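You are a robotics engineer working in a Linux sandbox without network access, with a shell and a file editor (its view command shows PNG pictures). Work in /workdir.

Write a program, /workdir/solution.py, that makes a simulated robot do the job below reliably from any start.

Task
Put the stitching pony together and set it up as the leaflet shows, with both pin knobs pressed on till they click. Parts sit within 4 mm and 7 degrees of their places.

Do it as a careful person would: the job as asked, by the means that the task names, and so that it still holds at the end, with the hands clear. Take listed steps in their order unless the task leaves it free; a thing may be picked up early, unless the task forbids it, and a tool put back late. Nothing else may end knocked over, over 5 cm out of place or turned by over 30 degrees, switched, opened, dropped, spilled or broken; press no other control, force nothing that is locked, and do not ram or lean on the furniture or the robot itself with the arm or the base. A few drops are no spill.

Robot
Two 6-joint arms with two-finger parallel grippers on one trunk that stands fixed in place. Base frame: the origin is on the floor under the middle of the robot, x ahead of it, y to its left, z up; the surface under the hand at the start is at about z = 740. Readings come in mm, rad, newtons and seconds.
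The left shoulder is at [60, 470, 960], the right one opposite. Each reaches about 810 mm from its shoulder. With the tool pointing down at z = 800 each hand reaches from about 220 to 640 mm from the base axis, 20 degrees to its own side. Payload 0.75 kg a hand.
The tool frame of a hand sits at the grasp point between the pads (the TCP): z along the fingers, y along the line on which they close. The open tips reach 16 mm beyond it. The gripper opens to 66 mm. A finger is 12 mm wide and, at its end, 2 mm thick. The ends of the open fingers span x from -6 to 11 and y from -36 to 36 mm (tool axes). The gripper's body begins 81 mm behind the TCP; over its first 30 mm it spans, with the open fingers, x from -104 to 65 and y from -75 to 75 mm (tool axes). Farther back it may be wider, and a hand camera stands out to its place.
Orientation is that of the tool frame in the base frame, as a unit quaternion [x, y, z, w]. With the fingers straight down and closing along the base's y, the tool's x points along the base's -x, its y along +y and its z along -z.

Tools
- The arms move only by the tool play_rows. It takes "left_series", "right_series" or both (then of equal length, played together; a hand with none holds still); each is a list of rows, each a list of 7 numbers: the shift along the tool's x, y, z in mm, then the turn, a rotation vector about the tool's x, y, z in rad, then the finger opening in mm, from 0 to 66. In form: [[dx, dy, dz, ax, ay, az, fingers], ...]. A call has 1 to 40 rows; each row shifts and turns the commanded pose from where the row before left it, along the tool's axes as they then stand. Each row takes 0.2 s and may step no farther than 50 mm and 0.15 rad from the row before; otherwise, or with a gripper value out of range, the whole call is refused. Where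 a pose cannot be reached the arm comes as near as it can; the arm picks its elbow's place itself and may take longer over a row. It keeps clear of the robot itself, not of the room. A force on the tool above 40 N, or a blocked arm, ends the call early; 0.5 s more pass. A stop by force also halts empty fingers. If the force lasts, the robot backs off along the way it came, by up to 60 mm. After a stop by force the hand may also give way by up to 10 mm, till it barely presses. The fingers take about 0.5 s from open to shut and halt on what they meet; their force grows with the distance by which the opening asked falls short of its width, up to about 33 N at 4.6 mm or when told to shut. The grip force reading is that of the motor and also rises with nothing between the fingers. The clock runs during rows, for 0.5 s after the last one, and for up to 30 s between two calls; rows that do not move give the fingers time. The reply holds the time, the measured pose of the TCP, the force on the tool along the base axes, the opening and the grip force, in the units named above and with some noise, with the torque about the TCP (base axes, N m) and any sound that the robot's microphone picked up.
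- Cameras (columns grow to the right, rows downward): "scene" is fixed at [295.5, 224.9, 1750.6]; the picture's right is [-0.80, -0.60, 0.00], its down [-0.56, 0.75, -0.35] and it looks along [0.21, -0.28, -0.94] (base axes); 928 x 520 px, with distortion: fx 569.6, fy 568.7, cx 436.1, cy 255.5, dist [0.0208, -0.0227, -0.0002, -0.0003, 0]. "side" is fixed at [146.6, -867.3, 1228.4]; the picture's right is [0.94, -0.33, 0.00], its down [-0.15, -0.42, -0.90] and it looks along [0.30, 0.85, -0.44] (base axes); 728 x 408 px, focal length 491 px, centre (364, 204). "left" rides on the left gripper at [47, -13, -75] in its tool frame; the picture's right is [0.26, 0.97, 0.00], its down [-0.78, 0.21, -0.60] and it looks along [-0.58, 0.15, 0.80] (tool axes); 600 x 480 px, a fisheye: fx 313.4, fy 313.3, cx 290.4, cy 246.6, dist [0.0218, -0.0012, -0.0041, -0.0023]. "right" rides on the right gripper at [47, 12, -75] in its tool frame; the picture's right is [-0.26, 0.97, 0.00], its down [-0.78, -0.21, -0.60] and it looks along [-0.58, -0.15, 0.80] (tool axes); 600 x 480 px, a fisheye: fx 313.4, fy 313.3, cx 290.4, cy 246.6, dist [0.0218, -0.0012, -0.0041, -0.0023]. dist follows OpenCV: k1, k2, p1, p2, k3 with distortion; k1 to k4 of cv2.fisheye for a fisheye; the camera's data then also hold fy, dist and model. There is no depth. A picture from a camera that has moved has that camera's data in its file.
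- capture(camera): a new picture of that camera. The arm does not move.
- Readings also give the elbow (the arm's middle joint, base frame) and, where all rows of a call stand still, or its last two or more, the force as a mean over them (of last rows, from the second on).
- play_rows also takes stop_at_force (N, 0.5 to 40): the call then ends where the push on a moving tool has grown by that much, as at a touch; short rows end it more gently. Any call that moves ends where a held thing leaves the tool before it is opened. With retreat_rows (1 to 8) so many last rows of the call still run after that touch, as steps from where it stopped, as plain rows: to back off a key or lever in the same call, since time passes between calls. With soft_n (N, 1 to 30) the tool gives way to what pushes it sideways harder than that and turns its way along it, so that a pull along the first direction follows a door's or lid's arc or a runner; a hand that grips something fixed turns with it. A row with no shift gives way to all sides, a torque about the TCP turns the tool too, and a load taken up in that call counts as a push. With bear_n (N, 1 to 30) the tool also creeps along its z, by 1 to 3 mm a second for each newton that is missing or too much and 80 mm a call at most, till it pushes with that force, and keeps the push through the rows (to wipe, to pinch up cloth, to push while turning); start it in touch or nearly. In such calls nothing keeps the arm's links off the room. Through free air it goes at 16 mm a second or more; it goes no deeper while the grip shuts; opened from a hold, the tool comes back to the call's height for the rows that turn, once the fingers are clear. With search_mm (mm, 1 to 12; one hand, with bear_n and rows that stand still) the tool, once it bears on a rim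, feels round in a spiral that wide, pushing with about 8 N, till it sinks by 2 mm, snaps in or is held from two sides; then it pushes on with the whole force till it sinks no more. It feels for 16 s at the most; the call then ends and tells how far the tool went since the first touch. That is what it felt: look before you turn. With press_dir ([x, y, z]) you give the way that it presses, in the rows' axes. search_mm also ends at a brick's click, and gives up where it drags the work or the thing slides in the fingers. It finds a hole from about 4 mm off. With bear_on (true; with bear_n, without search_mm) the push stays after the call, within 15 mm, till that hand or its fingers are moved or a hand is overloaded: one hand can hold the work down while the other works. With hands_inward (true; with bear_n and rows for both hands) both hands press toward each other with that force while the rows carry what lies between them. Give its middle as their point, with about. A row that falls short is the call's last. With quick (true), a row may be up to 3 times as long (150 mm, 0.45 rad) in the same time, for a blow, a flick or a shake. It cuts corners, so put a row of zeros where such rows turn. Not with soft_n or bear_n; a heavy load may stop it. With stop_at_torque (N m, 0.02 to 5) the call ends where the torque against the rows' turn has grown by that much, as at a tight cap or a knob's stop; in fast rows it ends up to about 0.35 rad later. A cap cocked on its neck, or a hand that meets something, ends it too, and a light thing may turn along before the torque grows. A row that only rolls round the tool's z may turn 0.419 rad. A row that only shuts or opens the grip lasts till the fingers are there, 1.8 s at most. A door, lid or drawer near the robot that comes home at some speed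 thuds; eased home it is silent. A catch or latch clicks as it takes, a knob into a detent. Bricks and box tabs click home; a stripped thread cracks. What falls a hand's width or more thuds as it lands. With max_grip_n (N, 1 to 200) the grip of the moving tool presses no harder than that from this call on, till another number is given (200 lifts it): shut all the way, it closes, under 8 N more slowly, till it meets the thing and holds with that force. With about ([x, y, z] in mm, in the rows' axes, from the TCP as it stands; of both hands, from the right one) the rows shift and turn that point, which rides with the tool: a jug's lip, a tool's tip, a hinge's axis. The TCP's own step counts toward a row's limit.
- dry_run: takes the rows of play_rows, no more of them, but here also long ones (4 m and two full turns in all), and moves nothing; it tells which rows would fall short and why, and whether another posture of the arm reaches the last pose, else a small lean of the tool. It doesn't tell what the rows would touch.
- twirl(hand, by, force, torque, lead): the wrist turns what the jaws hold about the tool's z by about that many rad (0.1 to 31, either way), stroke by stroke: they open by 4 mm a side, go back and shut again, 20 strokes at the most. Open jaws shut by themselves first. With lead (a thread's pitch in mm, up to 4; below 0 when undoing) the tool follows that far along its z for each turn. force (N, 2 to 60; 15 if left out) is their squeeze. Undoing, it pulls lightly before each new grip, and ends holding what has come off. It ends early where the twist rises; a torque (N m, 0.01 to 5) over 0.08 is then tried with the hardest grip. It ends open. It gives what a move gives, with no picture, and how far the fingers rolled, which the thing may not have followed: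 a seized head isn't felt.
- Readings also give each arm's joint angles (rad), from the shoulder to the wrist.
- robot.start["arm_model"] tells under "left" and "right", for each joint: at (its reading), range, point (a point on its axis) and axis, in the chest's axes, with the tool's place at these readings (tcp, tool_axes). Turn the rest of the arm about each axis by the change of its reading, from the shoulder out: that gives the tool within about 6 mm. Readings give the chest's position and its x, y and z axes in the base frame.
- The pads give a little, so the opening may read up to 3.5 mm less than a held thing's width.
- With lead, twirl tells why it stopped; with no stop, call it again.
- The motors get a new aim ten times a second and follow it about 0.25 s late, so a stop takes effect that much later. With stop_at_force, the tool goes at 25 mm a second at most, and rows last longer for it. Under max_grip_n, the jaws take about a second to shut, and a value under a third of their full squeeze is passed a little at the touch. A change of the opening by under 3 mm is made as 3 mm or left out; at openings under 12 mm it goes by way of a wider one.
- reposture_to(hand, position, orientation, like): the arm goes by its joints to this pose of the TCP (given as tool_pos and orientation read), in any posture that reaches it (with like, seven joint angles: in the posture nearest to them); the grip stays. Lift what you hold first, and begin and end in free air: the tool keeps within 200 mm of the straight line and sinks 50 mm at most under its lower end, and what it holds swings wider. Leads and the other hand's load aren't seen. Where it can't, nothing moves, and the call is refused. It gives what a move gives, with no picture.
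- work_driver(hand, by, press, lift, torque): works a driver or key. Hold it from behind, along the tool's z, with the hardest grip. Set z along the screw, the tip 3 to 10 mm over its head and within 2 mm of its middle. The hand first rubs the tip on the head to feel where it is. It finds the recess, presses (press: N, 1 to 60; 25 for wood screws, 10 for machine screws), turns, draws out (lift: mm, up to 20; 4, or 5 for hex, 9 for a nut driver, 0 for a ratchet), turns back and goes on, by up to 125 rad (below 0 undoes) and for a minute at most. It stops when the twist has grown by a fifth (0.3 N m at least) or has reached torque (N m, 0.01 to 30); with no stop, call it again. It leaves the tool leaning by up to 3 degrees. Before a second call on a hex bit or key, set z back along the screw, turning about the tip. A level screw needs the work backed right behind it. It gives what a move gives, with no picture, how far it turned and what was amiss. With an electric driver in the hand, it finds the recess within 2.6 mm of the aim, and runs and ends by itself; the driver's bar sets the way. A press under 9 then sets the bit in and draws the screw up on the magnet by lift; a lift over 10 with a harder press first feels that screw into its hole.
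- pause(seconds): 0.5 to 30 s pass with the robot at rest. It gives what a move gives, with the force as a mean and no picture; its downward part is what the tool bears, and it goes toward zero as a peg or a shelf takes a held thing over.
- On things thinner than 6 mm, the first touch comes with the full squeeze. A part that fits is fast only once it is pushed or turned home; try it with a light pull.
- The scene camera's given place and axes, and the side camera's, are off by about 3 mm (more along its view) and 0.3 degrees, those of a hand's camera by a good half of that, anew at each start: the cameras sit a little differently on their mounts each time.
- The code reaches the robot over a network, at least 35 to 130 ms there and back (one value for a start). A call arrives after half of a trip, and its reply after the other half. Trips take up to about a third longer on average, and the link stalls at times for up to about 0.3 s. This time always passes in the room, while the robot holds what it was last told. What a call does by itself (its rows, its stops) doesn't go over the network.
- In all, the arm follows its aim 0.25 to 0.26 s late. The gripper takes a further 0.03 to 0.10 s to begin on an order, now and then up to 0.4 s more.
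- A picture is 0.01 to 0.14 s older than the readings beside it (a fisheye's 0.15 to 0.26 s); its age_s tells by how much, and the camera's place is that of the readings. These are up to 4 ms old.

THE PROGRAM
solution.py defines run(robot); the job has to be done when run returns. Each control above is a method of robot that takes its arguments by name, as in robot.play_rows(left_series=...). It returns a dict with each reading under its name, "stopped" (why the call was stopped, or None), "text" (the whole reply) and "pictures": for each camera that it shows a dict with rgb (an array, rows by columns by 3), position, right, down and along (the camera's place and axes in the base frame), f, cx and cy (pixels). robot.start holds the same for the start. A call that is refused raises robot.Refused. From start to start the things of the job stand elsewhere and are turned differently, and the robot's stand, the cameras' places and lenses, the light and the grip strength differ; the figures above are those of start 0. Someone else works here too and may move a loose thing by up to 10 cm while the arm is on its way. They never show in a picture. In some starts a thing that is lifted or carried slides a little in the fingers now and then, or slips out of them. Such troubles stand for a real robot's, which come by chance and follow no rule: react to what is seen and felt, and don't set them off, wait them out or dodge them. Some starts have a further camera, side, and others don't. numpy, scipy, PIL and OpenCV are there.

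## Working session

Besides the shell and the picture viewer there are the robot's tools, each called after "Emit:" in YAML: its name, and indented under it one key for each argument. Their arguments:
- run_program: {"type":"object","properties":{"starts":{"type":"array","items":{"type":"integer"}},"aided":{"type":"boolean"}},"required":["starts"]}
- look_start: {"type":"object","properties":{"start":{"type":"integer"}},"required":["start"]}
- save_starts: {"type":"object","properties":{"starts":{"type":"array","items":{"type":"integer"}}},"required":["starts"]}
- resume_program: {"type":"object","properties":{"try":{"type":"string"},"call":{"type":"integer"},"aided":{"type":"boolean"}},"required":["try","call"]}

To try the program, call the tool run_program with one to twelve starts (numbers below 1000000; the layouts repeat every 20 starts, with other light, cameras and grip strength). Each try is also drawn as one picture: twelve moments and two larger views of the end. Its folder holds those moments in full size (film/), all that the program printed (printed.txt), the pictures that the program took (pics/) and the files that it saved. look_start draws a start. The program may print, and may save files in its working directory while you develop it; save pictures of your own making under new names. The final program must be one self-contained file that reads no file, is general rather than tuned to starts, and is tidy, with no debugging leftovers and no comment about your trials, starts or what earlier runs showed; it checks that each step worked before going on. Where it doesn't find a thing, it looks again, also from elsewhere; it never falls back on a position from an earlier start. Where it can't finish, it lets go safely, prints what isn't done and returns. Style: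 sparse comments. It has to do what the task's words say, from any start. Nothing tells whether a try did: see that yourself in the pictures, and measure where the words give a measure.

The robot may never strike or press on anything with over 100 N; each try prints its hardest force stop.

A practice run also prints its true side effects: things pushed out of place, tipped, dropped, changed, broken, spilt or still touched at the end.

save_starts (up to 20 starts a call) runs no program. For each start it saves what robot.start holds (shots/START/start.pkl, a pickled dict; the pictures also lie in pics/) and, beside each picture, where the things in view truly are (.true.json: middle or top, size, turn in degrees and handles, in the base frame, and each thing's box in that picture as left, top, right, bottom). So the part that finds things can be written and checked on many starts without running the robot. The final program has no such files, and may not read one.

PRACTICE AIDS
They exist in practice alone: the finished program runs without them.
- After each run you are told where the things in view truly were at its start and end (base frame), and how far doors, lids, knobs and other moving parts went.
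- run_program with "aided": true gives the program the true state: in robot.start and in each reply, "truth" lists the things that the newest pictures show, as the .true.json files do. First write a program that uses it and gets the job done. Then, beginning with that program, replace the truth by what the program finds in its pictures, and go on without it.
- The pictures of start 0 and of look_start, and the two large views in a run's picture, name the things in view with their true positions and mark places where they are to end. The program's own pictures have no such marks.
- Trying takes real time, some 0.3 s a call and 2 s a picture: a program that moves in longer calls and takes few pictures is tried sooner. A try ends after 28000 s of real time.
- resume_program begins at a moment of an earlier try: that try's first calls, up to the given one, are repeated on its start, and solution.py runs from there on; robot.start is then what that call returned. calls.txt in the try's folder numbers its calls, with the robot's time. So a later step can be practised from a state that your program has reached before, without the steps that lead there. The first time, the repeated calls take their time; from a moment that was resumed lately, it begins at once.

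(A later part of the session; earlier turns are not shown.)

```bash
cd /workdir && cat src/d_view.py src/e_fit.py
```

```text
# ---------------------------------------------------------------- pictures

GAMMA = 2.
BINS = np.array([56, 56, 20])
FEATURE_LO = np.array([-.55, -1.5, -2.3])
FEATURE_HI = np.array([1.35, .95, .75])


def colour_features(rgb, grey):
    c = np.log(np.asarray(rgb, np.float32) / grey.astype(np.float32) + np.float32(.08)) - np.float32(np.log(1.08))
    return np.stack([c[..., 0] - c[..., 1], c[..., 2] - c[..., 1], c[..., 1]], -1)


def colour_table():
    """The chance of each material for every bin of the colour features."""
    axes = [FEATURE_LO[i] + (np.arange(BINS[i]) + .5) * (FEATURE_HI[i] - FEATURE_LO[i]) / BINS[i] for i in range(3)]
    cells = grid(*axes)
    density = np.zeros((BENCH + 1, len(cells)))
    for mat, blobs in COLOURS.items():
        for mean, spread, slope in blobs:
            d = (cells - mean) @ np.array([[1, -slope[2], 0], [0, 1, 0], [-slope[0], -slope[1], 1]])
            density[mat] += (1 + ((d / spread) ** 2).sum(1) / 10) ** -6.5 / np.prod(spread) / len(blobs)
    return np.float32(density / (.5 * density + .5 * density.sum(0) + .5 * density[BENCH] * (density != density[BENCH]) + .15))


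COLOUR_TABLE = colour_table()


class View:
    """One picture with its lens and, for each pixel, the chance of each material."""

    def __init__(self, name, picture, grey=None):
        self.name, self.lens, self.nominal = name, Lens(picture), camera_pose(picture)
        self.rgb = np.ascontiguousarray(picture['rgb'])
        self.image = cv2.GaussianBlur(self.rgb.astype(np.float32), (0, 0), .6)
        self.grey = self._bench_grey(grey)
        bins = (colour_features(self.image, self.grey) - FEATURE_LO) * (BINS / (FEATURE_HI - FEATURE_LO))
        bins = np.clip(bins.astype(np.int32), 0, BINS - 1)
        self.bins = ((bins[..., 0] * BINS[1] + bins[..., 1]) * BINS[2] + bins[..., 2]).astype(np.uint16)

    def _bench_grey(self, known):
        spots = np.stack(np.meshgrid(np.arange(270, 700, 9.), np.arange(-450, 240, 9.), [TABLE]), -1).reshape(-1, 3)
        uv = self.lens.project(apply(inv(self.nominal), spots))
        uv = uv[self.lens.sees(uv)].astype(int)
        uv = uv[np.unique(uv // 6, axis=0, return_index=True)[1]]
        for c in (self.image[uv[:, 1], uv[:, 0]], self.image[::8, ::8].reshape(-1, 3)):
            c = c[(c.max(1) < 1.45 * c.min(1)) & (c.min(1) > 35)]
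            if len(c) > 60:
                c = c[c[:, 1] > .62 * np.percentile(c[:, 1], 85)]
                tint = c / c[:, 1:2]
                return np.median(c[norm(tint - np.median(tint, 0)) <= np.median(norm(tint - np.median(tint, 0)))], 0)
            if known is not None:
                return known
        return np.full(3, 140.)

    def chance(self, mat, uv=None):
        if uv is None:
            return COLOUR_TABLE[mat][self.bins]
        u = np.clip(np.rint(uv[..., 0]).astype(int), 0, self.lens.size[0] - 1)
        v = np.clip(np.rint(uv[..., 1]).astype(int), 0, self.lens.size[1] - 1)
        return COLOUR_TABLE[mat, self.bins[v, u]]

    def profiles(self, uv, normal, mat, reach, step):
        """Along each normal: the offsets (px), colours, strength of the edges, and how much of mat ends there."""
        s = np.arange(-np.ceil(reach), np.ceil(reach) + .1, step)
        line = (uv[:, None] + s[:, None] * normal[:, None]).astype(np.float32)
        side = (normal[:, None, ::-1] * [1, -1]).astype(np.float32)
        profile = sum(cv2.remap(self.image, line + k * side, None, cv2.INTER_LINEAR, borderMode=cv2.BORDER_REPLICATE)
                      for k in np.float32([-1, 0, 1])) / 3
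        n = int(1 / step)
        rise = np.zeros(profile.shape[:2], np.float32)
        rise[:, n:-n] = norm(profile[:, 2 * n:] - profile[:, :-2 * n])
        strength = rise / (.25 * self.grey.mean() + .75 * cv2.blur(profile.mean(2), (4 * n + 1, 1)))
        strength[:, 1:-1] *= (rise[:, 1:-1] >= rise[:, :-2]) & (rise[:, 1:-1] > rise[:, 2:])
        filled = cv2.blur(self.chance(np.maximum(mat, 0)[:, None], line), (3 * n | 1, 1))
        drop, k = np.zeros_like(filled), 3 * n // 2 + n
        drop[:, k:-k] = filled[:, :-2 * k] - filled[:, 2 * k:]
        return s, profile, np.minimum(strength, 1.), np.where(mat[:, None] < 0, np.float32(.6), np.clip(drop, 0, 1))

    def find_edges(self, uv, normal, mat, spread):
        """Offset (px) along each normal to the likeliest edge, and its strength; mat is what lies behind it or -1."""
        s, profile, strength, drop = self.profiles(uv, normal, mat, min(2.5 * spread.max() + 4, 14), .5)
        score = np.sqrt(strength) * (.25 + .75 * drop) * np.exp(-.5 * (s / spread[:, None]) ** 2)
        best, rows = np.clip(score.argmax(1), 1, len(s) - 2), np.arange(len(uv))
        near = np.clip(best[:, None] + np.arange(-4, 5), 0, len(s) - 1)
        light = np.diff(profile[rows[:, None], near] ** GAMMA, axis=1)
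        change = np.maximum((light * light[:, 3:5].sum(1)[:, None]).sum(2), 0) ** 2 + 1e-9
        offset = s[best] + .5 * (change @ np.arange(-3.5, 4)) / change.sum(1)
        found = (np.abs(offset) < 2.5 * spread + 1) & (drop[rows, best] > .15)
        return offset, strength[rows, best] * found


class Outline:
    """The edge points of one body that a camera can see."""

    def __init__(self, view, camera, bodies, k, spacing=3., blockers=()):
        shape, T = bodies[k]
        to_camera = inv(camera) @ T
        eye = inv(to_camera)[:3, 3]
        sight = shape.points - eye
        rng = norm(sight)
        sight /= rng[:, None]
        f1, f2 = (shape.n1 * sight).sum(1), (shape.n2 * sight).sum(1)
        across = np.cross(shape.tangent, sight)
        keep = np.where(shape.smooth, (f1 * f2 < 0) & ~shape.hollow,
                        (shape.outward * sight).sum(1) < (shape.sharpness + .1) * norm(across))
        keep &= shape.rank * spacing < shape.gap * norm(across) * view.lens.f[0] / rng
        i = np.flatnonzero(keep)
        P = apply(to_camera, shape.points[i])
        i = i[view.lens.sees(view.lens.project(P), 5) & (P[:, 2] > 10)]
        self.body, self.total = k, len(i)
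        self.index, self.mat, self.crease, self.weight = i, np.zeros(0, int), np.zeros(0), np.zeros(0)
        self.points = self.tangent = np.zeros((0, 3))
        if not len(i):
            return
        across = unit(across[i] * np.where((across[i] * shape.outward[i]).sum(1) < 0, -1, 1)[:, None])
        pixel = (rng[i] / view.lens.f[0])[:, None]
        spots = np.vstack([shape.points[i] + a * pixel * across for a in (0, -1.2, 2)])
        depth, who, mat = (a.reshape(3, -1) for a in cast(bodies, camera[:3, 3], unit(spots - eye) @ T[:3, :3].T))
        seen = (depth[0] > rng[i] - .8) & ~((who[1:] != k) & (depth[1:] < rng[i] - 3)).any(0) & (who[1] == k)
        self.total = int((seen | (who[1] != k) & (who[1] >= 0)).sum())
        if len(blockers):
            seen &= (cast(blockers, camera[:3, 3], sight[i] @ T[:3, :3].T)[0] > rng[i])
        pale = (mat[1] == CREAM) & (shape is not LEAFLET.shape)
        behind = np.where((mat[1] != mat[2]) & (mat[1] != STEEL) & ~pale, mat[1], -1)
        self.weight = np.where(pale & (mat[2] < 0) | (mat[1] == mat[2]), .4, 1)[seen]
        sharp = (who[2] != k) | (np.abs(np.minimum(depth[2], 1e4) - depth[1]) > 8 * pixel[:, 0]) | (mat[1] != mat[2])
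        self.index, self.mat = i[seen], behind[seen]
        self.crease = np.where(sharp, 90, shape.crease[i])[seen]
        self.points = shape.points[self.index]
        self.tangent = np.cross(sight[i], across)[seen]

    def project(self, lens, to_camera):
        """Pixels, outward normals, and how each pixel moves along its normal with the point in the camera frame."""
        P = apply(to_camera, self.points)
        uv = lens.project(P)
        J = np.stack([(lens.project(P + .05 * e) - uv) / .05 for e in np.eye(3)], -1)
        along = unit((J @ (self.tangent @ to_camera[:3, :3].T)[:, :, None])[..., 0])
        normal = along[:, ::-1] * [1, -1]
        return uv, normal, (normal[:, None] @ J)[:, 0]
# ---------------------------------------------------------------- fitting shapes to pictures

RNG = np.random.default_rng(1)


def spread_of(T, shift, turn, centre=np.zeros(3), axes=np.eye(3)):
    """Covariance, in T's own axes, of shifts and of turns about a point of it, both given along outer axes."""
    A = adjoint(pose(centre, T[:3, :3].T @ axes))
    return A @ np.diag(np.r_[np.broadcast_to(shift, 3), np.broadcast_to(turn, 3) * DEG] ** 2 + 1e-12) @ A.T


def silhouette(view, camera, shape, T, mask, value):
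    for piece in shape.pieces:
        if piece.mat is not None:
            ends = piece.verts[np.array(piece.edges)[:, :2]]
            P = (ends[:, 0] + np.linspace(0, 1, 7)[:, None, None] * (ends[:, 1] - ends[:, 0])).reshape(-1, 3)
            P = apply(inv(camera) @ T, P)
            P = P[P[:, 2] > .25 * norm(P)]
            if len(P) > 2:
                cv2.fillConvexPoly(mask, cv2.convexHull(np.int32(np.rint(view.lens.project(P)))), value)


class Evidence:
    """How well each pixel of a shot speaks for a kind, leaving out what other bodies account for."""

    # Weights against and for, over: bare table, backdrop, print, a body of another colour, one of the same colour.
    SAY = np.float32([[1, .3, .5, .25, .3], [1, .05, .3, 1, 0]])

    def __init__(self, shot, kind, others, blur=.8):
        self.shot, self.kind = shot, kind
        width, height = shot.lens.size
        taken = np.zeros((height, width), np.uint8)
        bodies = [(shape, T, 2 if shape is LEAFLET.shape else 4 if np.isin(shape.mats, kind.mats).any() else 3)
                  for shape, T in others + shot.blockers]
        for shape, T, value in sorted(bodies, key=lambda b: b[2]):
            silhouette(shot, shot.pose, shape, T, taken, value)
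        taken = np.maximum(cv2.dilate(taken, np.ones((3, 3), np.uint8)), shot.backdrop())
        self.maps = np.zeros((len(kind.mats), height, width), np.float32)
        for i, mat in enumerate(kind.mats):
            E = 2 * shot.chance(mat) - 1
            E *= self.SAY[(E > 0) * 1, taken]
            self.maps[i] = cv2.GaussianBlur(E * shot.lens.field, (0, 0), blur)

    def at(self, P, layer=0):
        uv = np.rint(self.shot.lens.project(P)).astype(np.int32)
        width, height = self.shot.lens.size
        return self.maps[layer, np.clip(uv[..., 1], 0, height - 1), np.clip(uv[..., 0], 0, width - 1)]

    def votes(self, spots):
        P = apply(inv(self.shot.pose), spots).astype(np.float32)
        return self.at(P, np.arange(len(self.maps))[:, None]).max(0)

    def _sample(self, Ts, count):
        """Evidence at points of the surface, and of a grown copy of it, each with the area that it shows."""
        shape = self.kind.shape
        X = (inv(self.shot.pose) @ Ts).astype(np.float32)
        turn, shift = X[:, :3, :3].transpose(0, 2, 1), X[:, None, :3, 3]
        face, normal = shape.face[:count], shape.face_normal[:count]
        layer = np.searchsorted(self.kind.mats, shape.face_mat[:count])
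        grown = 1 + max(9, shape.radius / 4) / (shape.hi - shape.lo)
        P = np.float32(face) @ turn + shift
        area = np.maximum(-(P * (np.float32(normal) @ turn)).sum(-1) / norm(P), 0) * np.float32(shape.area / count)
        rim = np.float32(shape.middle + (face - shape.middle) * grown) @ turn + shift
        return self.at(P, layer), area, self.at(rim, layer), area * np.float32(grown.prod() * norm(normal / grown))

    def score(self, Ts, count=150):
        """For many poses: the area (mm^2) that agrees in colour, less that of a rim around it."""
        inner, area, outer, grown = self._sample(Ts, count)
        return 1.6 * (inner * area).sum(1) - 1.35 * (outer * grown).sum(1) * area.sum(1) / grown.sum(1)

    def fill(self, T):
        inner, area, outer, grown = self._sample(T[None], 400)
        return np.array([(inner * area).sum(), (np.abs(inner) * area).sum(),
                         (outer * grown).sum() - (inner * area).sum(), grown.sum() - area.sum()])

    def worth(self, T):
        pixel = norm(apply(T, self.kind.shape.middle) - self.shot.pose[:3, 3]) / self.shot.lens.f[0]
        return self.fill(T)[0] / pixel ** .7


def scatter(Ts, cov, scale):
    values, vectors = np.linalg.eigh(cov)
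    d = (RNG.normal(size=(len(Ts), 6)) * np.sqrt(np.maximum(values, 0))) @ vectors.T * scale
    return Ts @ poses(d[:, :3], Rotation.from_rotvec(d[:, 3:]).as_matrix())


def shake(Ts, middle, shift, turn, scale):
    """Random shifts and turns about the middle, along the room's axes."""
    R = Rotation.from_rotvec(RNG.normal(size=(len(Ts), 3)) * turn * scale).as_matrix() @ Ts[:, :3, :3]
    centre = Ts[:, :3, :3] @ middle + Ts[:, :3, 3] + RNG.normal(size=(len(Ts), 3)) * shift * scale
    return poses(centre - R @ middle, R)


def climb(score, Ts, vary, rounds=10, brood=16):
    """Improves each pose by random trials of shrinking size; returns them best first."""
    Ts, best = Ts.copy(), score(Ts)
    for k in range(rounds):
        trials = vary(np.repeat(Ts, brood, 0), .12 ** (k / rounds) * RNG.uniform(.2, 1, (len(Ts) * brood, 1)))
        marks = score(trials).reshape(len(Ts), brood)
        better = marks.max(1) > best
        Ts[better] = trials.reshape(len(Ts), brood, 4, 4)[np.arange(len(Ts)), marks.argmax(1)][better]
        best = np.maximum(best, marks.max(1))
    order = np.argsort(-best)
    return Ts[order], best[order]


class Fit:
    """A shape drawn onto the edges in some shots, from a first guess, under a prior about T."""

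    def __init__(self, shape, T, cov, shots, others, guess=None, reach=None):
        self.T = T if guess is None else guess
        stiffness = np.linalg.inv(cov)
        search = cov if reach is None else reach
        for _ in range(3):
            bodies = others + [(shape, self.T)]
            self.outlines = [(s, Outline(s, s.pose, bodies, len(others), 3.5, s.blockers)) for s in shots]
            moved = self._agree(stiffness, between(T, self.T), search)
            if moved < 2:
                break
            search = search * .3
        for spread in (1.5, 1.1, .95):
            H, g = self._measure(spread)
            step = np.linalg.solve(H + stiffness, g - stiffness @ between(T, self.T))
            self.T, self.H, self.g = nudge(self.T, step), H, g - H @ step
        self.share = self.hits / max(self.points, 1)
        self.whole = self.points / max(sum(o.total for _, o in self.outlines), 1)

    def _lines(self):
        for shot, outline in self.outlines:
            if len(outline.index) >= 4:
                X = inv(shot.pose) @ self.T
                uv, normal, G = outline.project(shot.lens, X)
                G = G @ X[:3, :3]
                yield shot, outline, uv, normal, np.c_[G, np.cross(outline.points, G)]

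    def _agree(self, stiffness, strayed, search):
        """From many starts at once, slides the outline to where most of it lies on edges; gives the move (px)."""
        lines = list(self._lines())
        if not lines:
            return 0.
        J = np.vstack([line[-1] for line in lines])
        haze = min(np.percentile(((J @ search) * J).sum(1), 80) ** .5, 14)
        if haze < .8:
            return 0.
        marks, starts = [], int(20 + 10 * haze)
        for shot, outline, uv, normal, _ in lines:
            s, _, strength, drop = shot.profiles(uv, normal, outline.mat, 3 * haze + 5, 1.)
            marks.append(np.minimum(strength / .25, 1) * (strength > .08) * (.1 + drop) * (outline.crease >= 40)[:, None])
        marks, rows = np.vstack(marks).astype(np.float32), np.arange(len(J))
        squares, trust = (J[:, :, None] * J[:, None]).reshape(-1, 36), min(1, 60 / len(J))
        d = RNG.multivariate_normal(np.zeros(6), search, starts, check_valid='ignore') * np.linspace(0, 1.6, starts)[:, None]
        for width in np.repeat(np.geomspace(max(haze / 2.5, 1), .9, 4), 2):
            bell = np.exp(-.5 * ((s[:, None] - s) / width) ** 2).astype(np.float32)
            mass, moment = marks @ bell, (marks * s.astype(np.float32)) @ bell
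            at = np.clip(np.rint(d @ J.T - s[0]).astype(int), 0, len(s) - 1)
            weight = np.minimum(mass[rows, at], 1)
            target = moment[rows, at] / (mass[rows, at] + 1e-9)
            gain = 3 * trust / width ** 2
            d = np.linalg.solve(gain * (weight @ squares).reshape(-1, 6, 6) + stiffness,
                                (gain * (weight * target) @ J - stiffness @ strayed)[:, :, None])[..., 0]
        best = d[np.argmax(trust * weight.sum(1) - .4 * (((d + strayed) @ stiffness) * (d + strayed)).sum(1))]
        self.T = nudge(self.T, best)
        return np.percentile(np.abs(J @ best), 90)

    def _measure(self, spread):
        H, g = np.zeros((6, 6)), np.zeros(6)
        self.points = self.hits = self.inner_hits = 0
        for shot, outline, uv, normal, J in self._lines():
            play = np.maximum(.5 * norm(J[:, :3]), 1)
            offset, strength = shot.find_edges(uv, normal, outline.mat, spread * play)
            rim, good = outline.crease >= 90, (strength > .08) & (outline.crease >= 40)
            weight = good * np.minimum(strength / .3, 1) ** 2 / (1 + (offset / (.8 * spread * play)) ** 2) ** 2 / .4 / play ** 2
            near = good * np.minimum(strength / .2, outline.weight) * np.exp(-.5 * (offset / play) ** 2)
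            self.points, self.hits = self.points + outline.weight[rim].sum(), self.hits + near[rim].sum()
            self.inner_hits += near[~rim].sum()
            # Blur and shadow move all rims in or out alike, and no model is exact: both cap what one shot can tell.
            J = np.c_[J, rim]
            h, b = J.T @ (J * weight[:, None]), J.T @ (weight * offset)
            h[6, 6] += 1 / .35 ** 2
            h, b = h[:6, :6] - np.outer(h[:6, 6], h[6, :6]) / h[6, 6], b[:6] - h[:6, 6] * b[6] / h[6, 6]
            X, centre = inv(shot.pose) @ self.T, outline.points.mean(0)
            P = apply(X, outline.points)
            pixel, size = norm(P).mean() / shot.lens.f[0], norm(outline.points - centre).mean() + 1
            across = np.hypot(.12, .25 * pixel)
            floor = spread_of(X, [across, across, 2.5 * across], np.hypot(.05, across / size / DEG), centre,
                              turn_onto(EZ, P.mean(0)))
            damp = np.linalg.inv(np.eye(6) + h @ floor)
            H, g = H + damp @ h, g + damp @ b
        return (H + H.T) / 2, g
```

```bash
cd /workdir && cat src/f_world.py
```

```text
# ---------------------------------------------------------------- the estimate of the whole scene

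class Frame:
    """A pose relative to a parent frame; its error is six entries of the world's covariance."""

    def __init__(self, world, T, parent=None, shift=0., turn=0.):
        self.world, self.T, self.parent = world, T, parent
        self.slot = slice(6 * len(world.frames), 6 * len(world.frames) + 6)
        world.frames.append(self)
        world.cov = np.pad(world.cov, (0, 6))
        self.forget(spread_of(pose(), shift, turn))

    @property
    def pose(self):
        return self.T if self.parent is None else self.parent.pose @ self.T

    def own_jacobian(self):
        return np.eye(6)

    def step(self, d):
        self.T = nudge(self.T, d)

    def jacobian(self, relative_to=None):
        J = np.zeros((6, len(self.world.cov))) if self.parent is None else adjoint(inv(self.T)) @ self.parent.jacobian()
        J[:, self.slot] = self.own_jacobian()
        if relative_to is not None:
            J -= adjoint(inv(self.pose) @ relative_to.pose) @ relative_to.jacobian()
        return J

    def doubt(self, relative_to=None):
        J = self.jacobian(relative_to)
        return J @ self.world.cov @ J.T + 1e-10 * np.eye(6)

    def forget(self, cov):
        self.world.cov[self.slot], self.world.cov[:, self.slot] = 0, 0
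        self.world.cov[self.slot, self.slot] = cov

    def loosen(self, cov):
        self.world.cov[self.slot, self.slot] += cov

    def attach(self, parent, S=np.eye(4)):
        """Changes its parent, and moves its own axes by S, without moving it."""
        A = np.eye(len(self.world.cov))
        A[self.slot] = adjoint(inv(S)) @ self.jacobian(parent)
        self.T, self.parent = (self.pose if parent is None else inv(parent.pose) @ self.pose) @ S, parent
        self.world.cov = A @ self.world.cov @ A.T


class Joints(Frame):
    """The tool as the joints give it; its error lies in the joints' zeros."""

    def __init__(self, world, shoulder):
        self.q, self.zeros = np.zeros(6), np.zeros(6)
        super().__init__(world, pose(), shoulder)

    def own_jacobian(self):
        return tool_jacobian(self.q + self.zeros)

    def step(self, d):
        self.zeros = self.zeros + d
        self.T = links(self.q + self.zeros)[2]


class Limb:
    """Where one arm and its camera truly are."""

    def __init__(self, world, hand, shoulder):
        self.hand, self.width, self.origin = hand, OPEN, shoulder
        self.shoulder = Frame(world, pose(shoulder))
        self.joints = Joints(world, self.shoulder)
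        self.tool = Frame(world, pose(), self.joints)
        self.camera = Frame(world, camera_mount(hand), self.tool, (1.2, 1.2, 2.4), .14)
        self.forget()

    def forget(self):
        self.shoulder.T = pose(self.origin)
        self.shoulder.forget(spread_of(pose(), (4, 4, 1.5), (.4, .4, .05)))
        self.joints.forget(np.diag((np.array([1, .8, .8, 2.5, 2, 2.5]) * DEG) ** 2))

    def read(self, q, width):
        moved = np.abs(q - self.joints.q).max()
        self.joints.q, self.width = q, width
        self.joints.step(np.zeros(6))
        if moved > .12:
            self.tool.T = pose()
            self.tool.forget(spread_of(pose(), .3, .08))
            self.joints.loosen(np.eye(6) * (.004 * DEG) ** 2)
        else:
            self.tool.loosen(spread_of(pose(), .03 + 1.5 * moved, .01 + .4 * moved))

    def posture(self, T):
        """The joint readings at which the tool truly stands at T."""
        return posture(inv(self.shoulder.T) @ T) - self.joints.zeros

    def tool_at(self, q):
        return self.shoulder.T @ links(q + self.joints.zeros)[2]

    def gazes(self, target, eyes, rolls):
        """Tool poses, by eye and roll, that show the target in the clear upper middle of the hand's picture."""
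        mount = self.camera.T
        gaze = turn_onto(mount[:3, :3] @ unit([0, -.3, 1]), EZ)
        way = unit(target - np.atleast_2d(eyes))
        facing = spin(2, np.arctan2(way[:, 1], way[:, 0])) @ spin(1, np.arccos(way[:, 2]))
        R = facing[:, None] @ spin(2, rolls) @ gaze
        return poses(np.atleast_2d(eyes)[:, None] - R @ mount[:3, 3], R)

    def solids(self, own_camera=False, q=None):
        tool = self.tool.pose if q is None else self.tool_at(q)
        fingers = [(FINGER_SHADOWS[side], tool @ pose((0, side * self.width / 2, 0))) for side in (1, -1)]
        upper, fore, _ = links((self.joints.q if q is None else q) + self.joints.zeros)
        rest = [(PALM, tool), (FORE_LINK, self.shoulder.T @ fore), (UPPER_LINK, self.shoulder.T @ upper)]
        return fingers if own_camera else fingers + rest


class Thing(Frame):
    def __init__(self, world, kind):
        super().__init__(world, pose())
        self.kind, self.shape, self.found, self.seat = kind, kind.shape, False, None
        self.merit, self.upset, self.doubted, self.searches, self.shunned = 0., False, False, 0, []

    @property
    def middle(self):
        return apply(self.pose, self.shape.middle)

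    def put(self, T, parent=None, shift=4., turn=5.):
        """Sets it down at T, relative to the parent; flat on the table, it can only slide and spin."""
        self.T, self.parent, self.found = T, parent, True
        rest = resting(self.kind, T) if parent is None else None
        if rest is None:
            self.forget(spread_of(T, shift, turn, self.shape.middle))
        else:
            self.T = rest
            self.forget(spread_of(rest, (shift, shift, .3), (.2, .2, turn), self.shape.middle))

    def unseat(self):
        if self.seat:
            self.seat.thing, self.seat.clicked, self.seat = None, self.kind is not KNOB, None
        self.attach(None)

    def lose(self):
        self.unseat()
        self.found, self.upset, self.searches, self.shunned = False, True, 0, []

    def mishaps(self):
        """Ever wider doubts, for what may have befallen it since it was last seen."""
        T, middle = self.T, self.shape.middle
        if any(self.parent is limb.tool for limb in self.world.limbs.values()):
            return [spread_of(T, (d, .1, d), (.2 + d / 5, 3 * d, .2 + d / 5), apply(inv(T), PAD)) for d in (.4, 3, 8)]
        if self.seat:
            return [spread_of(T, d / 6 + d * np.abs(self.seat.out), d / 3, middle) for d in (.2, 4, 14)]
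        free = float(resting(self.kind, self.pose) is None)
        return [spread_of(T, np.array([1, 1, free]) * d, np.array([free, free, 1]) * d * 60 / self.shape.radius, middle)
                for d in (0, 3, 10)]


def resting(kind, T, height=3., tilt=3.5):
    """The pose flat on the table that is next to T, if there is one."""
    middle = kind.shape.middle
    ups = np.array([S[:3, :3] @ U[2, :3] for U in kind.rests for S in kind.alike])
    up = ups[(ups @ T[2, :3]).argmax()]
    if kind.turned and abs(up[2]) < .99:
        up = np.r_[unit(T[2, :2]) * norm(up[:2]), up[2]]
    R = turn_onto(T[:3, :3] @ up, EZ) @ T[:3, :3]
    flat = pose(apply(T, middle) - R @ middle, R)
    lift = TABLE - apply(flat, kind.shape.hull)[:, 2].min() + (kind.shape.lo[2] if up[2] > .99 else 0)
    return shifted(flat, EZ * lift) if abs(lift) < height and up @ T[2, :3] > np.cos(tilt * DEG) else None


class Shot(View):
    """A picture together with the state of the robot when it was taken."""

    def __init__(self, world, name, picture):
        super().__init__(name, picture, world.greys.get(name))
        world.greys[name] = self.grey
        if name not in world.cameras:
            world.cameras[name] = Frame(world, self.nominal, None, (3.5, 3.5, 6), .4)
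        self.camera, self.world = world.cameras[name], world
        self.readings = {hand: (limb.joints.q, limb.width) for hand, limb in world.limbs.items()}
        self.refresh()

    def refresh(self):
        self.pose = self.camera.pose
        self.blockers = [solid for hand, limb in self.world.limbs.items() for solid in limb.solids(hand == self.name)]

    def backdrop(self):
        """Which pixels look past the table."""
        width, height = self.lens.size
        rays = self.lens.rays(grid(np.arange(1.5, height, 4), np.arange(1.5, width, 4), 0)[:, 1::-1]) @ self.pose[:3, :3].T
        spots = self.pose[:3, 3] + rays * (self.pose[2, 3] - TABLE) / np.maximum(-rays[:, 2:], 1e-3)
        off = np.uint8(self.world.inset(spots) < 0).reshape(len(np.arange(1.5, height, 4)), -1)
        return cv2.resize(off, (width, height), interpolation=cv2.INTER_NEAREST) > 0

    def bare(self, spots):
        """The chance that the bare table shows at these points; nan where they are out of view."""
        P = apply(inv(self.pose), spots)
        uv = self.lens.project(P)
        return np.where(self.lens.sees(uv) & (P[..., 2] > 10), self.chance(BENCH, uv) + self.chance(CREAM, uv), np.nan)


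class World:
    def __init__(self, shoulders):
        self.frames, self.cov, self.greys, self.things = [], np.zeros((0, 0)), {}, []
        self.edge = np.array([200., 0.])
        self.limbs = {hand: Limb(self, hand, shoulders[hand]) for hand in HANDS}
        self.cameras = {hand: limb.camera for hand, limb in self.limbs.items()}

    def add(self, kind):
        self.things.append(Thing(self, kind))
        return self.things[-1]

    def inset(self, P):
        """How far points lie within the part of the table that is in use."""
        x, y = P[..., 0], P[..., 1]
        return np.minimum(np.minimum(x - self.edge[0] - self.edge[1] * y, 1000 - x), 780 - np.abs(y))

    def bodies(self, without=()):
        return [(t.shape, t.pose) for t in self.things if t.found and t not in without]

    def correct(self, frame, reference, X, H, g=np.zeros(6)):
        """Takes in that the frame was measured at X from the reference, with information H and gradient g there."""
        taken = np.zeros(len(self.cov))
        for _ in range(3):
            J = frame.jacobian(reference)
            gain = self.cov @ J.T @ np.linalg.inv(np.eye(6) + H @ J @ self.cov @ J.T)
            now = frame.pose if reference is None else inv(reference.pose) @ frame.pose
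            change = gain @ (g + H @ (between(now, X) + J @ taken)) - taken
            taken += change
            for f in self.frames:
                f.step(change[f.slot])
            if np.abs(change).max() < .2:
                break
        self.cov -= gain @ H @ J @ self.cov
        self.cov = (self.cov + self.cov.T) / 2

    def recall(self, readings):
        for hand, (q, width) in readings.items():
            self.limbs[hand].read(q, width)

    def haze(self, shot, thing, cov):
        """How far (px) the thing may be from where it is expected in the shot; None if it is out of view."""
        X = inv(shot.pose) @ thing.pose
        P = thing.shape.face[:60]
        P = P[shot.lens.sees(shot.lens.project(apply(X, P)))]
        if len(P) < 6:
            return None
        rays = P[::6] - inv(X)[:3, 3]
        levers, sight = np.array([np.c_[np.eye(3), -skew(p)] for p in P[::6]]), unit(rays)[:, :, None]
        levers -= sight * (sight.transpose(0, 2, 1) @ levers)
        return np.sqrt(np.einsum('nij,jk,nik->n', levers, cov, levers).max()) * shot.lens.f[0] / norm(rays).mean()

    def match_colours(self, shot, thing, cov, haze):
        T, shape = thing.pose, thing.shape
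        evidence, stiffness = Evidence(shot, thing.kind, self.bodies([thing]), 1 + haze / 25), np.linalg.inv(cov)

        def score(Ts):
            D = inv(T) @ Ts
            d = np.c_[D[:, :3, 3], Rotation.from_matrix(D[:, :3, :3]).as_rotvec()]
            return evidence.score(Ts, 500) - shape.area / 1500 * ((d @ stiffness) * d).sum(1)
        trials = scatter(np.tile(T, (300, 1, 1)), cov, 1.2)
        return climb(score, trials[np.argsort(-score(trials))[:3]], lambda Ts, s: scatter(Ts, cov, .8 * s), 12)[0][0]

    def measure(self, shot, thing, extra=0.):
        """Fits one thing in a shot, about where it may be; None if too little of it can be seen."""
        shot.refresh()
        T, cov = thing.pose, thing.doubt(shot.camera) + extra
        haze, guess, reach = self.haze(shot, thing, cov), None, 2 * cov
        if haze is None:
            return None
        if haze > 9 and STEEL not in thing.kind.mats:
            guess, size = self.match_colours(shot, thing, cov, haze), thing.shape.radius
            rough = spread_of(guess, 2.5 + size / 30, 1 + 200 / size, thing.shape.middle)
            reach = np.linalg.inv(np.linalg.inv(rough) + np.linalg.inv(2 * cov))
        fit = Fit(thing.shape, T, cov, [shot], self.bodies([thing]), guess, reach)
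        if fit.points < 8:
            return None
        d = between(T, fit.T)
        fit.surprise = np.sqrt(d @ np.linalg.solve(cov, d))
        return fit

    def track(self, shot, thing, doubts=(0.,), enough=.55):
        """Follows a thing in a shot, with the first of the doubts that explains it well; gives the fit or None."""
        best = None
        for k, extra in enumerate(doubts):
            fit = self.measure(shot, thing, extra)
            if fit is None:
                break
            fit.extra, fit.level = extra, k
            fit.good = fit.share > enough + .06 * k and fit.hits > 6 + k * thing.shape.radius / 3 and fit.surprise < 5.5
            if best is None or fit.good and (not best.good or fit.share > best.share + .1):
                best = fit
            if best.good and best.share > .74:
                break
        if best and best.good:
            thing.loosen(best.extra)
            self.correct(thing, shot.camera, inv(shot.pose) @ best.T, best.H, best.g)
            shot.refresh()
        return best

    def presence(self, shot, thing):
        """How well the pixels at which a thing should show have its colour; nan if it is mostly hidden."""
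        bodies, eye = [(thing.shape, thing.pose)] + self.bodies([thing]), shot.pose[:3, 3]
        P = apply(thing.pose, thing.shape.face[:120] - 1.5 * thing.shape.face_normal[:120])
        uv = shot.lens.project(apply(inv(shot.pose), P))
        _, who, mat = cast(bodies + shot.blockers, eye, unit(P - eye))
        own = (who == 0) & (mat != CREAM) & (mat != STEEL) & shot.lens.sees(uv)
        return shot.chance(mat[own], uv[own]).mean() if own.mean() > .33 else np.nan

    def fit_fingers(self, shot):
        """Finds how the camera sits on the hand from the open fingers in its picture."""
        limb = self.limbs[shot.name]
        blades = Shape(*[Piece(FINGERS[s].pieces[0].verts + (0, s * limb.width / 2, 0), BLACK) for s in (1, -1)])
        blades.rank[blades.points[:, 2] < -28] = np.inf
        shot.refresh()
        shot.blockers = []
        fit = Fit(blades, limb.tool.pose, limb.tool.doubt(limb.camera), [shot], [])
        if fit.share > .4:
            self.correct(limb.tool, limb.camera, inv(shot.pose) @ fit.T, fit.H, fit.g)
        shot.refresh()
        return fit
```

```bash
cd /workdir && cat src/g_find.py src/h_arm.py
```

```text
# ---------------------------------------------------------------- finding things

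FIELD_LO, FIELD_HI = np.array([215., -640.]), np.array([900., 680.])
CUBE_TURNS = Rotation.create_group('O').as_matrix()


def distinct(kind, Ts, count, gap, turn=np.inf):
    """The numbers of the first poses that differ from all before them."""
    middles, keep = Ts[:, :3, :3] @ kind.shape.middle + Ts[:, :3, 3], []
    for k in range(len(Ts)):
        near = [j for j in keep if norm(middles[j] - middles[k]) < gap]
        if all(turn < 4 and kind.apart(Ts[j], Ts[k])[1] > turn for j in near):
            keep.append(k)
            if len(keep) == count:
                break
    return keep


class Search:
    """Looks for one more thing of a kind in some shots."""

    def __init__(self, kind, shots, others, upright=1.):
        self.kind, self.shape, self.shots, self.others, self.upright = kind, kind.shape, shots, others, upright
        self.evidence = [Evidence(shot, kind, others) for shot in shots]
        self.corners = self.shape.hull[::1 + len(self.shape.hull) // 40]
        self.count = int(np.clip(self.shape.area / 90, 130, 700))

    def score(self, Ts, count, evidence=None):
        evidence = evidence or self.evidence
        sunk = TABLE - (Ts[:, 2, :3] @ self.corners.T).min(1) - Ts[:, 2, 3]
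        return sum(e.score(Ts, count) for e in evidence) - np.maximum(sunk - 1, 0) * self.shape.area * len(evidence) / 100

    def showing(self, T, count):
        """The evidence of those shots that show most of a thing at T."""
        marks = np.array([e.worth(T) for e in self.evidence])
        return [self.evidence[k] for k in np.argsort(-marks)[:count] if marks[k] > 0]

    def guesses(self, flat, near=None, reach=np.inf, count=10):
        shape, size = self.shape, self.shape.radius
        step = np.clip(size / 8, 4, 14)
        rests = self.kind.rests[:1] if self.kind.fixture else self.kind.rests
        levels = np.unique([np.round(apply(T, shape.centre)[2] / 8) * 8 for T in rests]) if flat else [15, 35, 60, 90]
        lo, hi = (FIELD_LO, FIELD_HI) if near is None else (near[:2] - reach, near[:2] + reach)
        spots = grid(np.arange(lo[0], hi[0], step), np.arange(lo[1], hi[1], step), TABLE + np.array(levels))
        votes = sum(e.votes(spots) for e in self.evidence)
        cell = np.unique((spots[:, :2] // max(size, 25)), axis=0, return_inverse=True)[1].ravel()
        weight = np.maximum(votes - .2, 0) ** 3
        weight /= np.bincount(cell, weight)[cell] ** .6 + 1e-9
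        if not weight.any():
            return np.zeros((0, 4, 4))
        n = 1500 if flat else 2500
        spots = spots[RNG.choice(len(spots), n, p=weight / weight.sum())]
        if flat:
            Ts = poses(0, spin(2, RNG.uniform(0, 2 * np.pi, n))) @ np.array(rests)[RNG.integers(len(rests), size=n)]
        else:
            Ts = poses(0, Rotation.from_quat(RNG.normal(size=(n, 4))).as_matrix())
        anchor = (shape.face[RNG.integers(len(shape.face), size=n)] + shape.centre) / 2
        shift = spots - (Ts[:, :3, :3] @ anchor[:, :, None])[..., 0] - Ts[:, :3, 3]
        Ts[:, :3, 3] += np.c_[shift[:, :2], np.full(n, TABLE)] if flat else shift
        Ts = Ts[np.argsort(-self.score(Ts, self.count // 3))[:500]]
        return Ts[distinct(self.kind, Ts, count, max(size * .7, 20), np.inf if flat else 1.)]

    def improve(self, Ts, flat, scale=1., evidence=None):
        shift, turn = np.array([1, 1, not flat]) * self.shape.radius / 5, np.array([not flat, not flat, 1.5]) * .25
        return climb(lambda Us: self.score(Us, self.count, evidence), Ts,
                     lambda Us, s: shake(Us, self.shape.middle, shift, turn, s * scale), 8, 12)

    def lookalikes(self, T):
        """T, and T turned in the ways that leave its outline much the same."""
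        size = self.shape.hi - self.shape.lo
        Ts = np.array([T] + [T @ self.kind.about_middle(R) for R in CUBE_TURNS
                             if (np.abs(R) @ size)[size.argmax()] > .55 * size.max()])
        Ts = Ts[distinct(self.kind, Ts, 24, 1e3, .5)]
        return Ts[Ts[:, 2, 2] > .9] if self.kind.fixture else Ts

    def settle(self, T, views=4):
        """The best fit among the poses that look like T, flat on the table or not."""
        evidence = self.showing(T, views)
        if not evidence:
            return None
        shots, middle = [e.shot for e in evidence], self.shape.middle
        Ts = self.lookalikes(T)
        flat = np.array([U for U in (resting(self.kind, U, 25, 25) for U in Ts) if U is not None])
        options = list(zip(*self.improve(flat, True, .4, evidence))) if len(flat) else []
        if self.kind.leans or not len(flat):
            options += [(U, mark * .97) for U, mark in zip(*self.improve(Ts, False, .4, evidence))]
        options.sort(key=lambda option: -option[1])
        best = None
        for U, mark in options[:8]:
            if mark < options[0][1] - .3 * abs(options[0][1]):
                break
            for _ in range(2):
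                rest = resting(self.kind, U)
                U = U if rest is None else rest
                shift, turn = 2 + self.shape.radius / 30, 1 + 150 / self.shape.radius
                cov = spread_of(U, shift, turn, middle) if rest is None else spread_of(
                    U, (shift, shift, .4), (.3, .3, turn), middle)
                fit = Fit(self.shape, U, cov, shots, self.others)
                U = fit.T
                if rest is not None or resting(self.kind, U) is None:
                    break
            fit.mark = (fit.hits + .5 * fit.inner_hits - .4 * fit.points) * (.93 if rest is None else 1)
            fit.mark *= self.upright if U[2, 2] > .99 else 1
            if best is None or fit.mark > best.mark:
                best = fit
        inner, inner_area, outer, outer_area = sum(e.fill(best.T) for e in evidence)
        best.contrast = inner / (inner_area + 1e-6) - outer / (outer_area + 1e-6)
        best.merit = best.share * min(best.contrast, 1) * min(best.points / 40, 1)
        return best

    def find(self, near=None, reach=np.inf, anyhow=False):
        """The best fit among the likeliest places, or None."""
        options, best = [], None
        for flat in (True, False) if self.kind.leans or anyhow else (True,):
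            Ts = self.guesses(flat, near, reach)
            if len(Ts):
                options += zip(*self.improve(Ts, flat))
        Ts = np.array([T for T, mark in sorted(options, key=lambda option: -option[1]) if mark > 0]).reshape(-1, 4, 4)
        for T in Ts[distinct(self.kind, Ts, 6, self.shape.radius * .5)]:
            fit = self.settle(T)
            if fit and .25 < fit.merit < .7:
                fit = max(fit, self.settle(fit.T) or fit, key=lambda f: f.merit)
            if fit and (best is None or fit.merit > best.merit):
                best = fit
            if best and best.merit > .7:
                break
        return best


def find_leaflets(shots, others):
    """Poses of the leaflets that stand behind the work, from the pale border of their paper."""
    t = np.linspace(.04, .96, 14)[:, None]
    low, high, half = np.array([0, 0, 3.]), np.array([147, 0, 263.]), EY * 210
    slope = unit(high - low)
    border = np.vstack([low + half * (2 * t - 1), high + half * (2 * t - 1), low + (high - low) * t + half,
                        low + (high - low) * t - half])
    inward = np.repeat([slope, -slope, -EY, EY], len(t), 0)
    spots = np.float32([border + 4 * inward, border - 5 * inward])
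    weight = np.repeat([2, .5, 1, 1], len(t))

    def score(Ts, evidence):
        marks = 0
        for e in evidence:
            X = np.float32(inv(e.shot.pose) @ Ts)
            inside, outside = e.at(spots[:, None] @ X[:, :3, :3].transpose(0, 2, 1) + X[:, None, :3, 3])
            marks = marks + (np.minimum(inside, .6) - outside) * (inside * outside != 0) @ weight
        return marks

    coarse, fine = ([Evidence(shot, LEAFLET, others, blur) for shot in shots] for blur in (2., .8))
    places = grid(np.arange(600, 940, 9), np.arange(-1000, 1000, 30), np.arange(-24, 25, 4) * DEG)
    Ts = poses(places * [1, 1, 0] + EZ * TABLE, spin(2, places[:, 2]))
    Ts = Ts[np.argsort(-score(Ts, coarse[:3]))[:800]]
    Ts, marks = climb(lambda Us: score(Us, fine), Ts[distinct(LEAFLET, Ts, 40, 40)],
                      lambda Us, s: shake(Us, low, np.array([8, 30, 0]), EZ * .05, s))
    found = []
    for k in distinct(LEAFLET, Ts, 3, 400):
        fit = Fit(LEAFLET.shape, Ts[k], spread_of(Ts[k], (3, 3, 1), (.2, .5, 1)), shots, others)
        fit.mark = marks[k]
        found.append(fit)
    return found


def find_table_edge(shots):
    """The table's front edge, as x at y = 0 and its slope."""
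    lines, y = grid(np.arange(150, 420, 2), np.arange(-6, 7) * .01, 0), np.arange(-450, 450, 15.)
    spots = np.stack(np.broadcast_arrays(lines[:, :1] + lines[:, 1:2] * y, y, TABLE), -1)
    marks = sum(np.nan_to_num(shot.bare(spots + a * EX) - shot.bare(spots - a * EX)) for shot in shots for a in (4, 12, 30))
    return lines[marks.sum(1).argmax(), :2]


class Scene(World):
    """The world with the things of the job in it, and the means to find them."""

    def __init__(self, shoulders):
        super().__init__(shoulders)
        self.base, self.rack, self.tray = (self.add(kind) for kind in (BASE, RACK, TRAY))
        self.parts = [self.add(kind) for kind in (BAR, JAW, JAW, SPACER, COVER, COVER, BLUE_REEL, GOLD_REEL, NEEDLE_CASE,
                                                  WAX, WEDGE, WASHER, KNOB, KNOB, PIN, PIN)]
        self.clutter, self.unsafe = np.zeros((0, 3)), np.zeros((0, 3))

    def revisit(self, shots):
        """Goes through earlier shots, each with the arms as they then stood."""
        now = {hand: (limb.joints.q, limb.width) for hand, limb in self.limbs.items()}
        for shot in shots:
            self.recall(shot.readings)
            shot.refresh()
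            yield shot
        self.recall(now)

    def seek(self, thing, shots, near=None, reach=np.inf, anyhow=False, enough=.42):
        """Searches for a thing, and keeps the better of what it finds and what it had."""
        search = Search(thing.kind, shots, self.bodies([thing]), 1. if thing.upset else 1.25)
        fits = [search.settle(thing.pose, 6)] if thing.found else []
        if not fits or not fits[0] or fits[0].merit < .78:
            fits.append(search.find(near, reach, anyhow))
        best = max((fit for fit in fits if fit), key=lambda fit: fit.merit, default=None)
        thing.merit, thing.found = best.merit if best else 0., False
        if thing.merit > enough:
            thing.put(best.T, None, 2., 60 / thing.shape.radius + 1)
        return thing.found

    def calibrate(self, shots):
        """Finds the base and the holders, and from them how the arms and cameras truly stand."""
        fixed, fixtures = [shot for shot in shots if shot.name not in HANDS], (self.base, self.rack, self.tray)
        self.edge = find_table_edge(fixed)
        if not any(self.seek(self.base, some, enough=.3) for some in [fixed, fixed] + [[shot] for shot in shots]):
            return False
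        for shot in self.revisit(shots):
            if shot.name in HANDS:
                self.fit_fingers(shot)
        for turn in range(5):
            self.base.put(self.base.T, None, 8, 2.5)
            for limb in self.limbs.values():
                limb.forget()
            fits = [self.measure(shot, self.base) for shot in self.revisit(shots)]
            order = [shots[k] for k in np.argsort([-fit.hits * fit.share ** 6 if fit else 0 for fit in fits])]
            shares = {hand: [] for hand in self.cameras}
            for shot in self.revisit(order):
                fits = [self.track(shot, thing, enough=.68 if turn == 1 else .6) for thing in fixtures if thing.found]
                shares[shot.name] += [fits[0].share] if fits[0] else []
            if turn and all(np.median(shares[hand] or 0) > .78 - .03 * turn for hand in HANDS):
                self.correct(self.base, None, self.base.pose, np.diag([1e2, 1e2, 0, 0, 0, 1e6]))
                return True
            self.edge = find_table_edge(list(self.revisit(shots)))
            for thing in fixtures:
                self.seek(thing, shots, enough=.3 if thing is self.base else .42)
        return False

    def chart(self, shots):
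        shots = list(self.revisit(shots))
        fixed = [shot for shot in shots if shot.name not in HANDS]
        if not any(thing.kind is LEAFLET for thing in self.things):
            for fit in find_leaflets(fixed + shots[len(fixed) + 2::3], self.bodies()):
                if fit.share > .35 and fit.mark > 35:
                    self.add(LEAFLET).put(fit.T)
        coloured = [thing for thing in self.parts if thing.kind is not PIN and not thing.seat]
        for turn in range(3):
            for thing in coloured + [self.rack, self.tray] * (turn == 1):
                if not thing.found or turn == 1 and (thing.kind.leans or thing.merit < .7):
                    self.seek(thing, shots, anyhow=turn == 2, enough=.42 if turn else .55)
        for pin, hole in zip(self.parts[-2:], TRAY_PINS):
            if self.tray.found and not pin.found:
                pin.put(hole, self.tray, .7, 1.5)
        self.map_clutter(shots)

    def map_clutter(self, shots):
        """Marks the spots of the table on which some other thing lies, and those not known to be bare."""
        spots = grid(np.arange(FIELD_LO[0], FIELD_HI[0], 6), np.arange(FIELD_LO[1], FIELD_HI[1], 6), TABLE + 4)
        views, bare, flat = np.zeros((3, len(spots)))
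        for shot in shots:
            hidden = np.zeros(shot.bins.shape, np.uint8)
            for shape, T in self.bodies() + shot.blockers:
                silhouette(shot, shot.pose, shape, T, hidden, 1)
            P = apply(inv(shot.pose), spots)
            uv, chance = shot.lens.project(P), shot.bare(spots)
            seen = np.isfinite(chance)
            seen[seen] = cv2.dilate(hidden, np.ones((5, 5), np.uint8))[tuple(uv[seen, ::-1].astype(int).T)] == 0
            weight = seen * (300 / np.maximum(norm(P), 250))
            views, bare, flat = views + weight, bare + weight * np.nan_to_num(chance), flat + weight * shot.chance(GREEN, uv)
        self.unsafe = spots[bare < .3 * views]
        self.clutter = spots[(bare + flat < .25 * views) & (views > .2) & (self.inset(spots) > 8)]
# ---------------------------------------------------------------- moving the arms

class Trouble(Exception):
    """A step did not go as planned."""


def softness(q):
    """How far gravity draws each joint from its aim, and how far friction lets it trail."""
    _, fore, tool = links(q)
    outward = np.stack([np.cos(q[..., 0]), np.sin(q[..., 0]), 0 * q[..., 0]], -1)
    elbow, arm, hand = ((v * outward).sum(-1) for v in (fore[..., :3, 3], fore[..., :3, 2], tool[..., :3, 2]))
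    shoulder_load, elbow_load = .0012 * elbow + .195 * arm + .035 * hand, .195 * arm + .035 * hand
    roll_load = .2 * np.cross(tool[..., :3, 2], fore[..., :3, 2])[..., 2]
    pitch_load = .2 * (fore[..., :3, :3] @ spin(2, q[..., 3]) @ spin(1, q[..., 4]))[..., 2, 0] * -1
    none = 0 * elbow
    sag = np.stack([none, 48 * shoulder_load, 40 * elbow_load, 50 * roll_load, 27 * pitch_load + 1.5, none], -1)
    drag = np.stack([none + 2.2, 4 + 25 * np.abs(shoulder_load), 4 + 20 * np.abs(elbow_load), none + 3, none + 3.3, none + 2.8], -1)
    return sag / 1000, drag / 1000


class Arm:
    def __init__(self, rig, hand):
        self.rig, self.hand, self.limb = rig, hand, rig.scene.limbs[hand]
        self.sign = np.array([-1, 1, 1, -1, 1, -1]) if hand == 'left' else np.ones(6)
        self.opening, self.aim, self.held, self.hold, self.goal = OPEN, None, None, 0., None
        self.way, self.learnt = np.zeros(6), np.zeros((2, 6))

    @property
    def q(self):
        return self.limb.joints.q

    @property
    def tool(self):
        return self.limb.tool.pose

    def read(self, reply):
        """The angle readings are coarse; the tool's position reading sharpens them."""
        q = np.delete(reply[self.hand + '_joint angles'], 2) * self.sign
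        T = pose(reply[self.hand + '_tool_pos'] - self.limb.origin,
                 Rotation.from_quat(reply[self.hand + '_orientation']).as_matrix())
        weight = np.repeat([1 / .05, 1 / .0008], 3)
        A = tool_jacobian(q) * weight[:, None]
        q = q + np.linalg.solve(A.T @ A + np.eye(6) / .0006 ** 2, A.T @ (between(links(q)[2], T) * weight))
        self.limb.read(q, reply[self.hand + '_gripper_width'])
        self.force = np.array(reply[self.hand + '_contact_force'])

    def holds(self):
        return self.held and self.limb.width > self.hold * .6 - 1

    def lag(self, q, way):
        sag, drag = softness(q)
        return sag - way * drag + (1 - way) / 2 * self.learnt[0] + (1 + way) / 2 * self.learnt[1]

    def learn(self, moved, rate):
        miss = self.q - self.aim - self.lag(self.q, self.way)
        for row, side in zip(self.learnt, (self.way < -.9, self.way > .9)):
            row[:] = np.clip(row + rate * miss * (moved & side), -.01, .01)

    def synchronise(self):
        """Makes the commanded pose a known one again."""
        self.aim, self.way = self.q - self.lag(self.q, 0.), np.zeros(6)
        T = links(self.aim)[2]
        try:
            self.rig.take(self.rig.robot.reposture_to(
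                hand=self.hand, position=(T[:3, 3] + self.limb.origin).tolist(),
                orientation=Rotation.from_matrix(T[:3, :3]).as_quat().tolist(),
                like=np.insert(self.aim * self.sign, 2, 0).tolist()))
        except self.rig.robot.Refused:
            pass

    def play(self, aims, still=0, **options):
        """One row for each of the aims, or more where they lie far apart."""
        fine = [self.aim]
        for aim in aims:
            d = between(*links([fine[-1], aim])[2])
            fine += list(np.linspace(fine[-1], aim, int(max(norm(d[:3]) / 46, norm(d[3:]) / .14)) + 2)[1:])
        fine += fine[-1:] * still
        for first in range(0, len(fine) - 1, 40):
            Ts = links(fine[first:first + 41])[2]
            rows = [[*between(A, B).tolist(), float(self.opening)] for A, B in zip(Ts, Ts[1:])]
            reply = self.rig.take(self.rig.robot.play_rows(**{self.hand + '_series': rows}, **options))
            self.aim, self.rig.stirred = fine[first:first + 41][-1], still < 2
            if reply['stopped']:
                self.aim = self.q.copy()
                self.synchronise()
                raise Trouble(reply['stopped'])

    def grip(self, opening, **options):
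        self.opening = opening
        self.play([], 2, **options)

    def follow(self, postures, still=0):
        """Passes through the postures, aiming beyond each by what gravity and friction will take."""
        ways = []
        for step in np.diff([self.q, *postures], axis=0):
            self.way = np.clip(self.way + step / .002, -1, 1)
            ways.append(self.way)
        self.play(postures - self.lag(np.array(postures), np.array(ways)), still)

    def travel(self, corners, pace=1., still=2):
        """Along straight lines in joint space, easing in and out."""
        corners = np.array([self.q, *corners])
        fine = np.vstack([np.linspace(a, b, 30, endpoint=False) for a, b in zip(corners, corners[1:])] + [corners[-1]])
        Ts = links(fine)[2]
        turn = np.arccos(np.clip(((Ts[1:, :3, :3] * Ts[:-1, :3, :3]).sum((1, 2)) - 1) / 2, -1, 1))
        effort = np.max([norm(np.diff(Ts[:, :3, 3], axis=0)) / 42, turn / .13, np.abs(np.diff(fine, axis=0)).max(1) / .2], 0)
        way = np.r_[0, np.cumsum(effort + 1e-9)] / pace
        count = int(np.ceil(way[-1] + 1.6))
        speed = np.minimum(np.minimum(np.arange(1, count + 1), np.arange(count, 0, -1) - .4) / 1.8, 1)
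        marks = np.cumsum(speed) / speed.sum() * way[-1]
        self.follow(np.array([np.interp(marks, way, column) for column in fine.T]).T, still)
        self.learn(np.abs(corners[-1] - corners[-2]) > .03, .3)
        note('travel', self.hand, 'miss', (self.q - corners[-1]) * 1000)

    def posture(self, T):
        """The joints for a tool pose, by way of what the pictures have told about the arm as it stands."""
        return self.limb.posture(T @ inv(self.limb.tool.T))

    def glide(self, T, stride=8., still=0):
        """Moves the tool along a straight line."""
        d = between(self.tool, T)
        count = int(max(norm(d[:3]), 150 * norm(d[3:])) / stride) + 1
        postures = np.array([self.posture(blend(self.tool, T, (k + 1) / count)) for k in range(count)])
        if slack(postures).min() < -.06 or np.abs(np.diff([self.q, *postures], axis=0)).max() > .5:
            raise Trouble('the %s arm does not reach' % self.hand)
        self.follow(postures, still)

    def press(self, T, point, force):
        """Leans with a force on what a point of the tool touches when the tool is at T."""
        q, f = self.posture(T), T[:3, :3].T @ force
        torque = tool_jacobian(q).T @ np.r_[f, np.cross(point, f)]
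        self.way = np.clip(torque / 500, -1, 1)
        self.play(np.linspace(self.aim, q - self.lag(q, self.way) + COMPLIANCE * torque, 4)[1:], 1)

    def miss(self, T, point):
        """How far a point of the tool is from where it would be at T."""
        return apply(self.tool, point) - apply(T, point)

    def settle(self, T, point=TIP, within=.6, axis=None, tries=6):
        """Edges the tool to T until a point of it is there; along the axis, less care is needed."""
        for k in range(tries + 1):
            miss = self.miss(T, point)
            if axis is not None:
                miss = miss - .6 * axis * (axis @ miss)
            note('  settle', k, self.miss(T, point), angle(inv(T) @ self.tool) / DEG, (self.q - self.posture(T)) * 1000)
            if k == tries or norm(miss) < within + .06 * k and angle(inv(T) @ self.tool) < 1.2 * DEG:
                return norm(miss)
            q = self.posture(T)
            gap = q - self.q
            move = np.abs(gap) > np.where(gap * self.way > 0, .0005, [.0008, .0008, .001, .004, .002, .008])
            self.way = np.where(move, np.sign(gap), self.way)
            self.play([np.where(move, q - self.lag(q, self.way), self.aim)])
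            self.learn(move, .6)


class Rig:
    """The robot, with the estimate of the scene that its readings and pictures feed."""

    def __init__(self, robot):
        self.robot, start = robot, robot.start
        chest = np.round(start['chest position'])
        self.scene = Scene({hand: chest + start['arm_model'][hand]['point'][1] for hand in HANDS})
        self.arms = {hand: Arm(self, hand) for hand in HANDS}
        self.fixed_cameras = [name for name in start['pictures'] if name not in HANDS]
        self.heard, self.stirred = '', False
        self.take(start)

    def take(self, reply):
        for arm in self.arms.values():
            arm.read(reply)
        self.heard += reply.get('text') or ''
        return reply

    def shoot(self, name):
        if self.stirred:
            self.stirred = False
            self.take(self.robot.pause(seconds=.5))
        return Shot(self.scene, name, self.robot.capture(camera=name)['pictures'][name])

    def other(self, arm):
        return self.arms[HANDS[arm.hand == HANDS[0]]]
```

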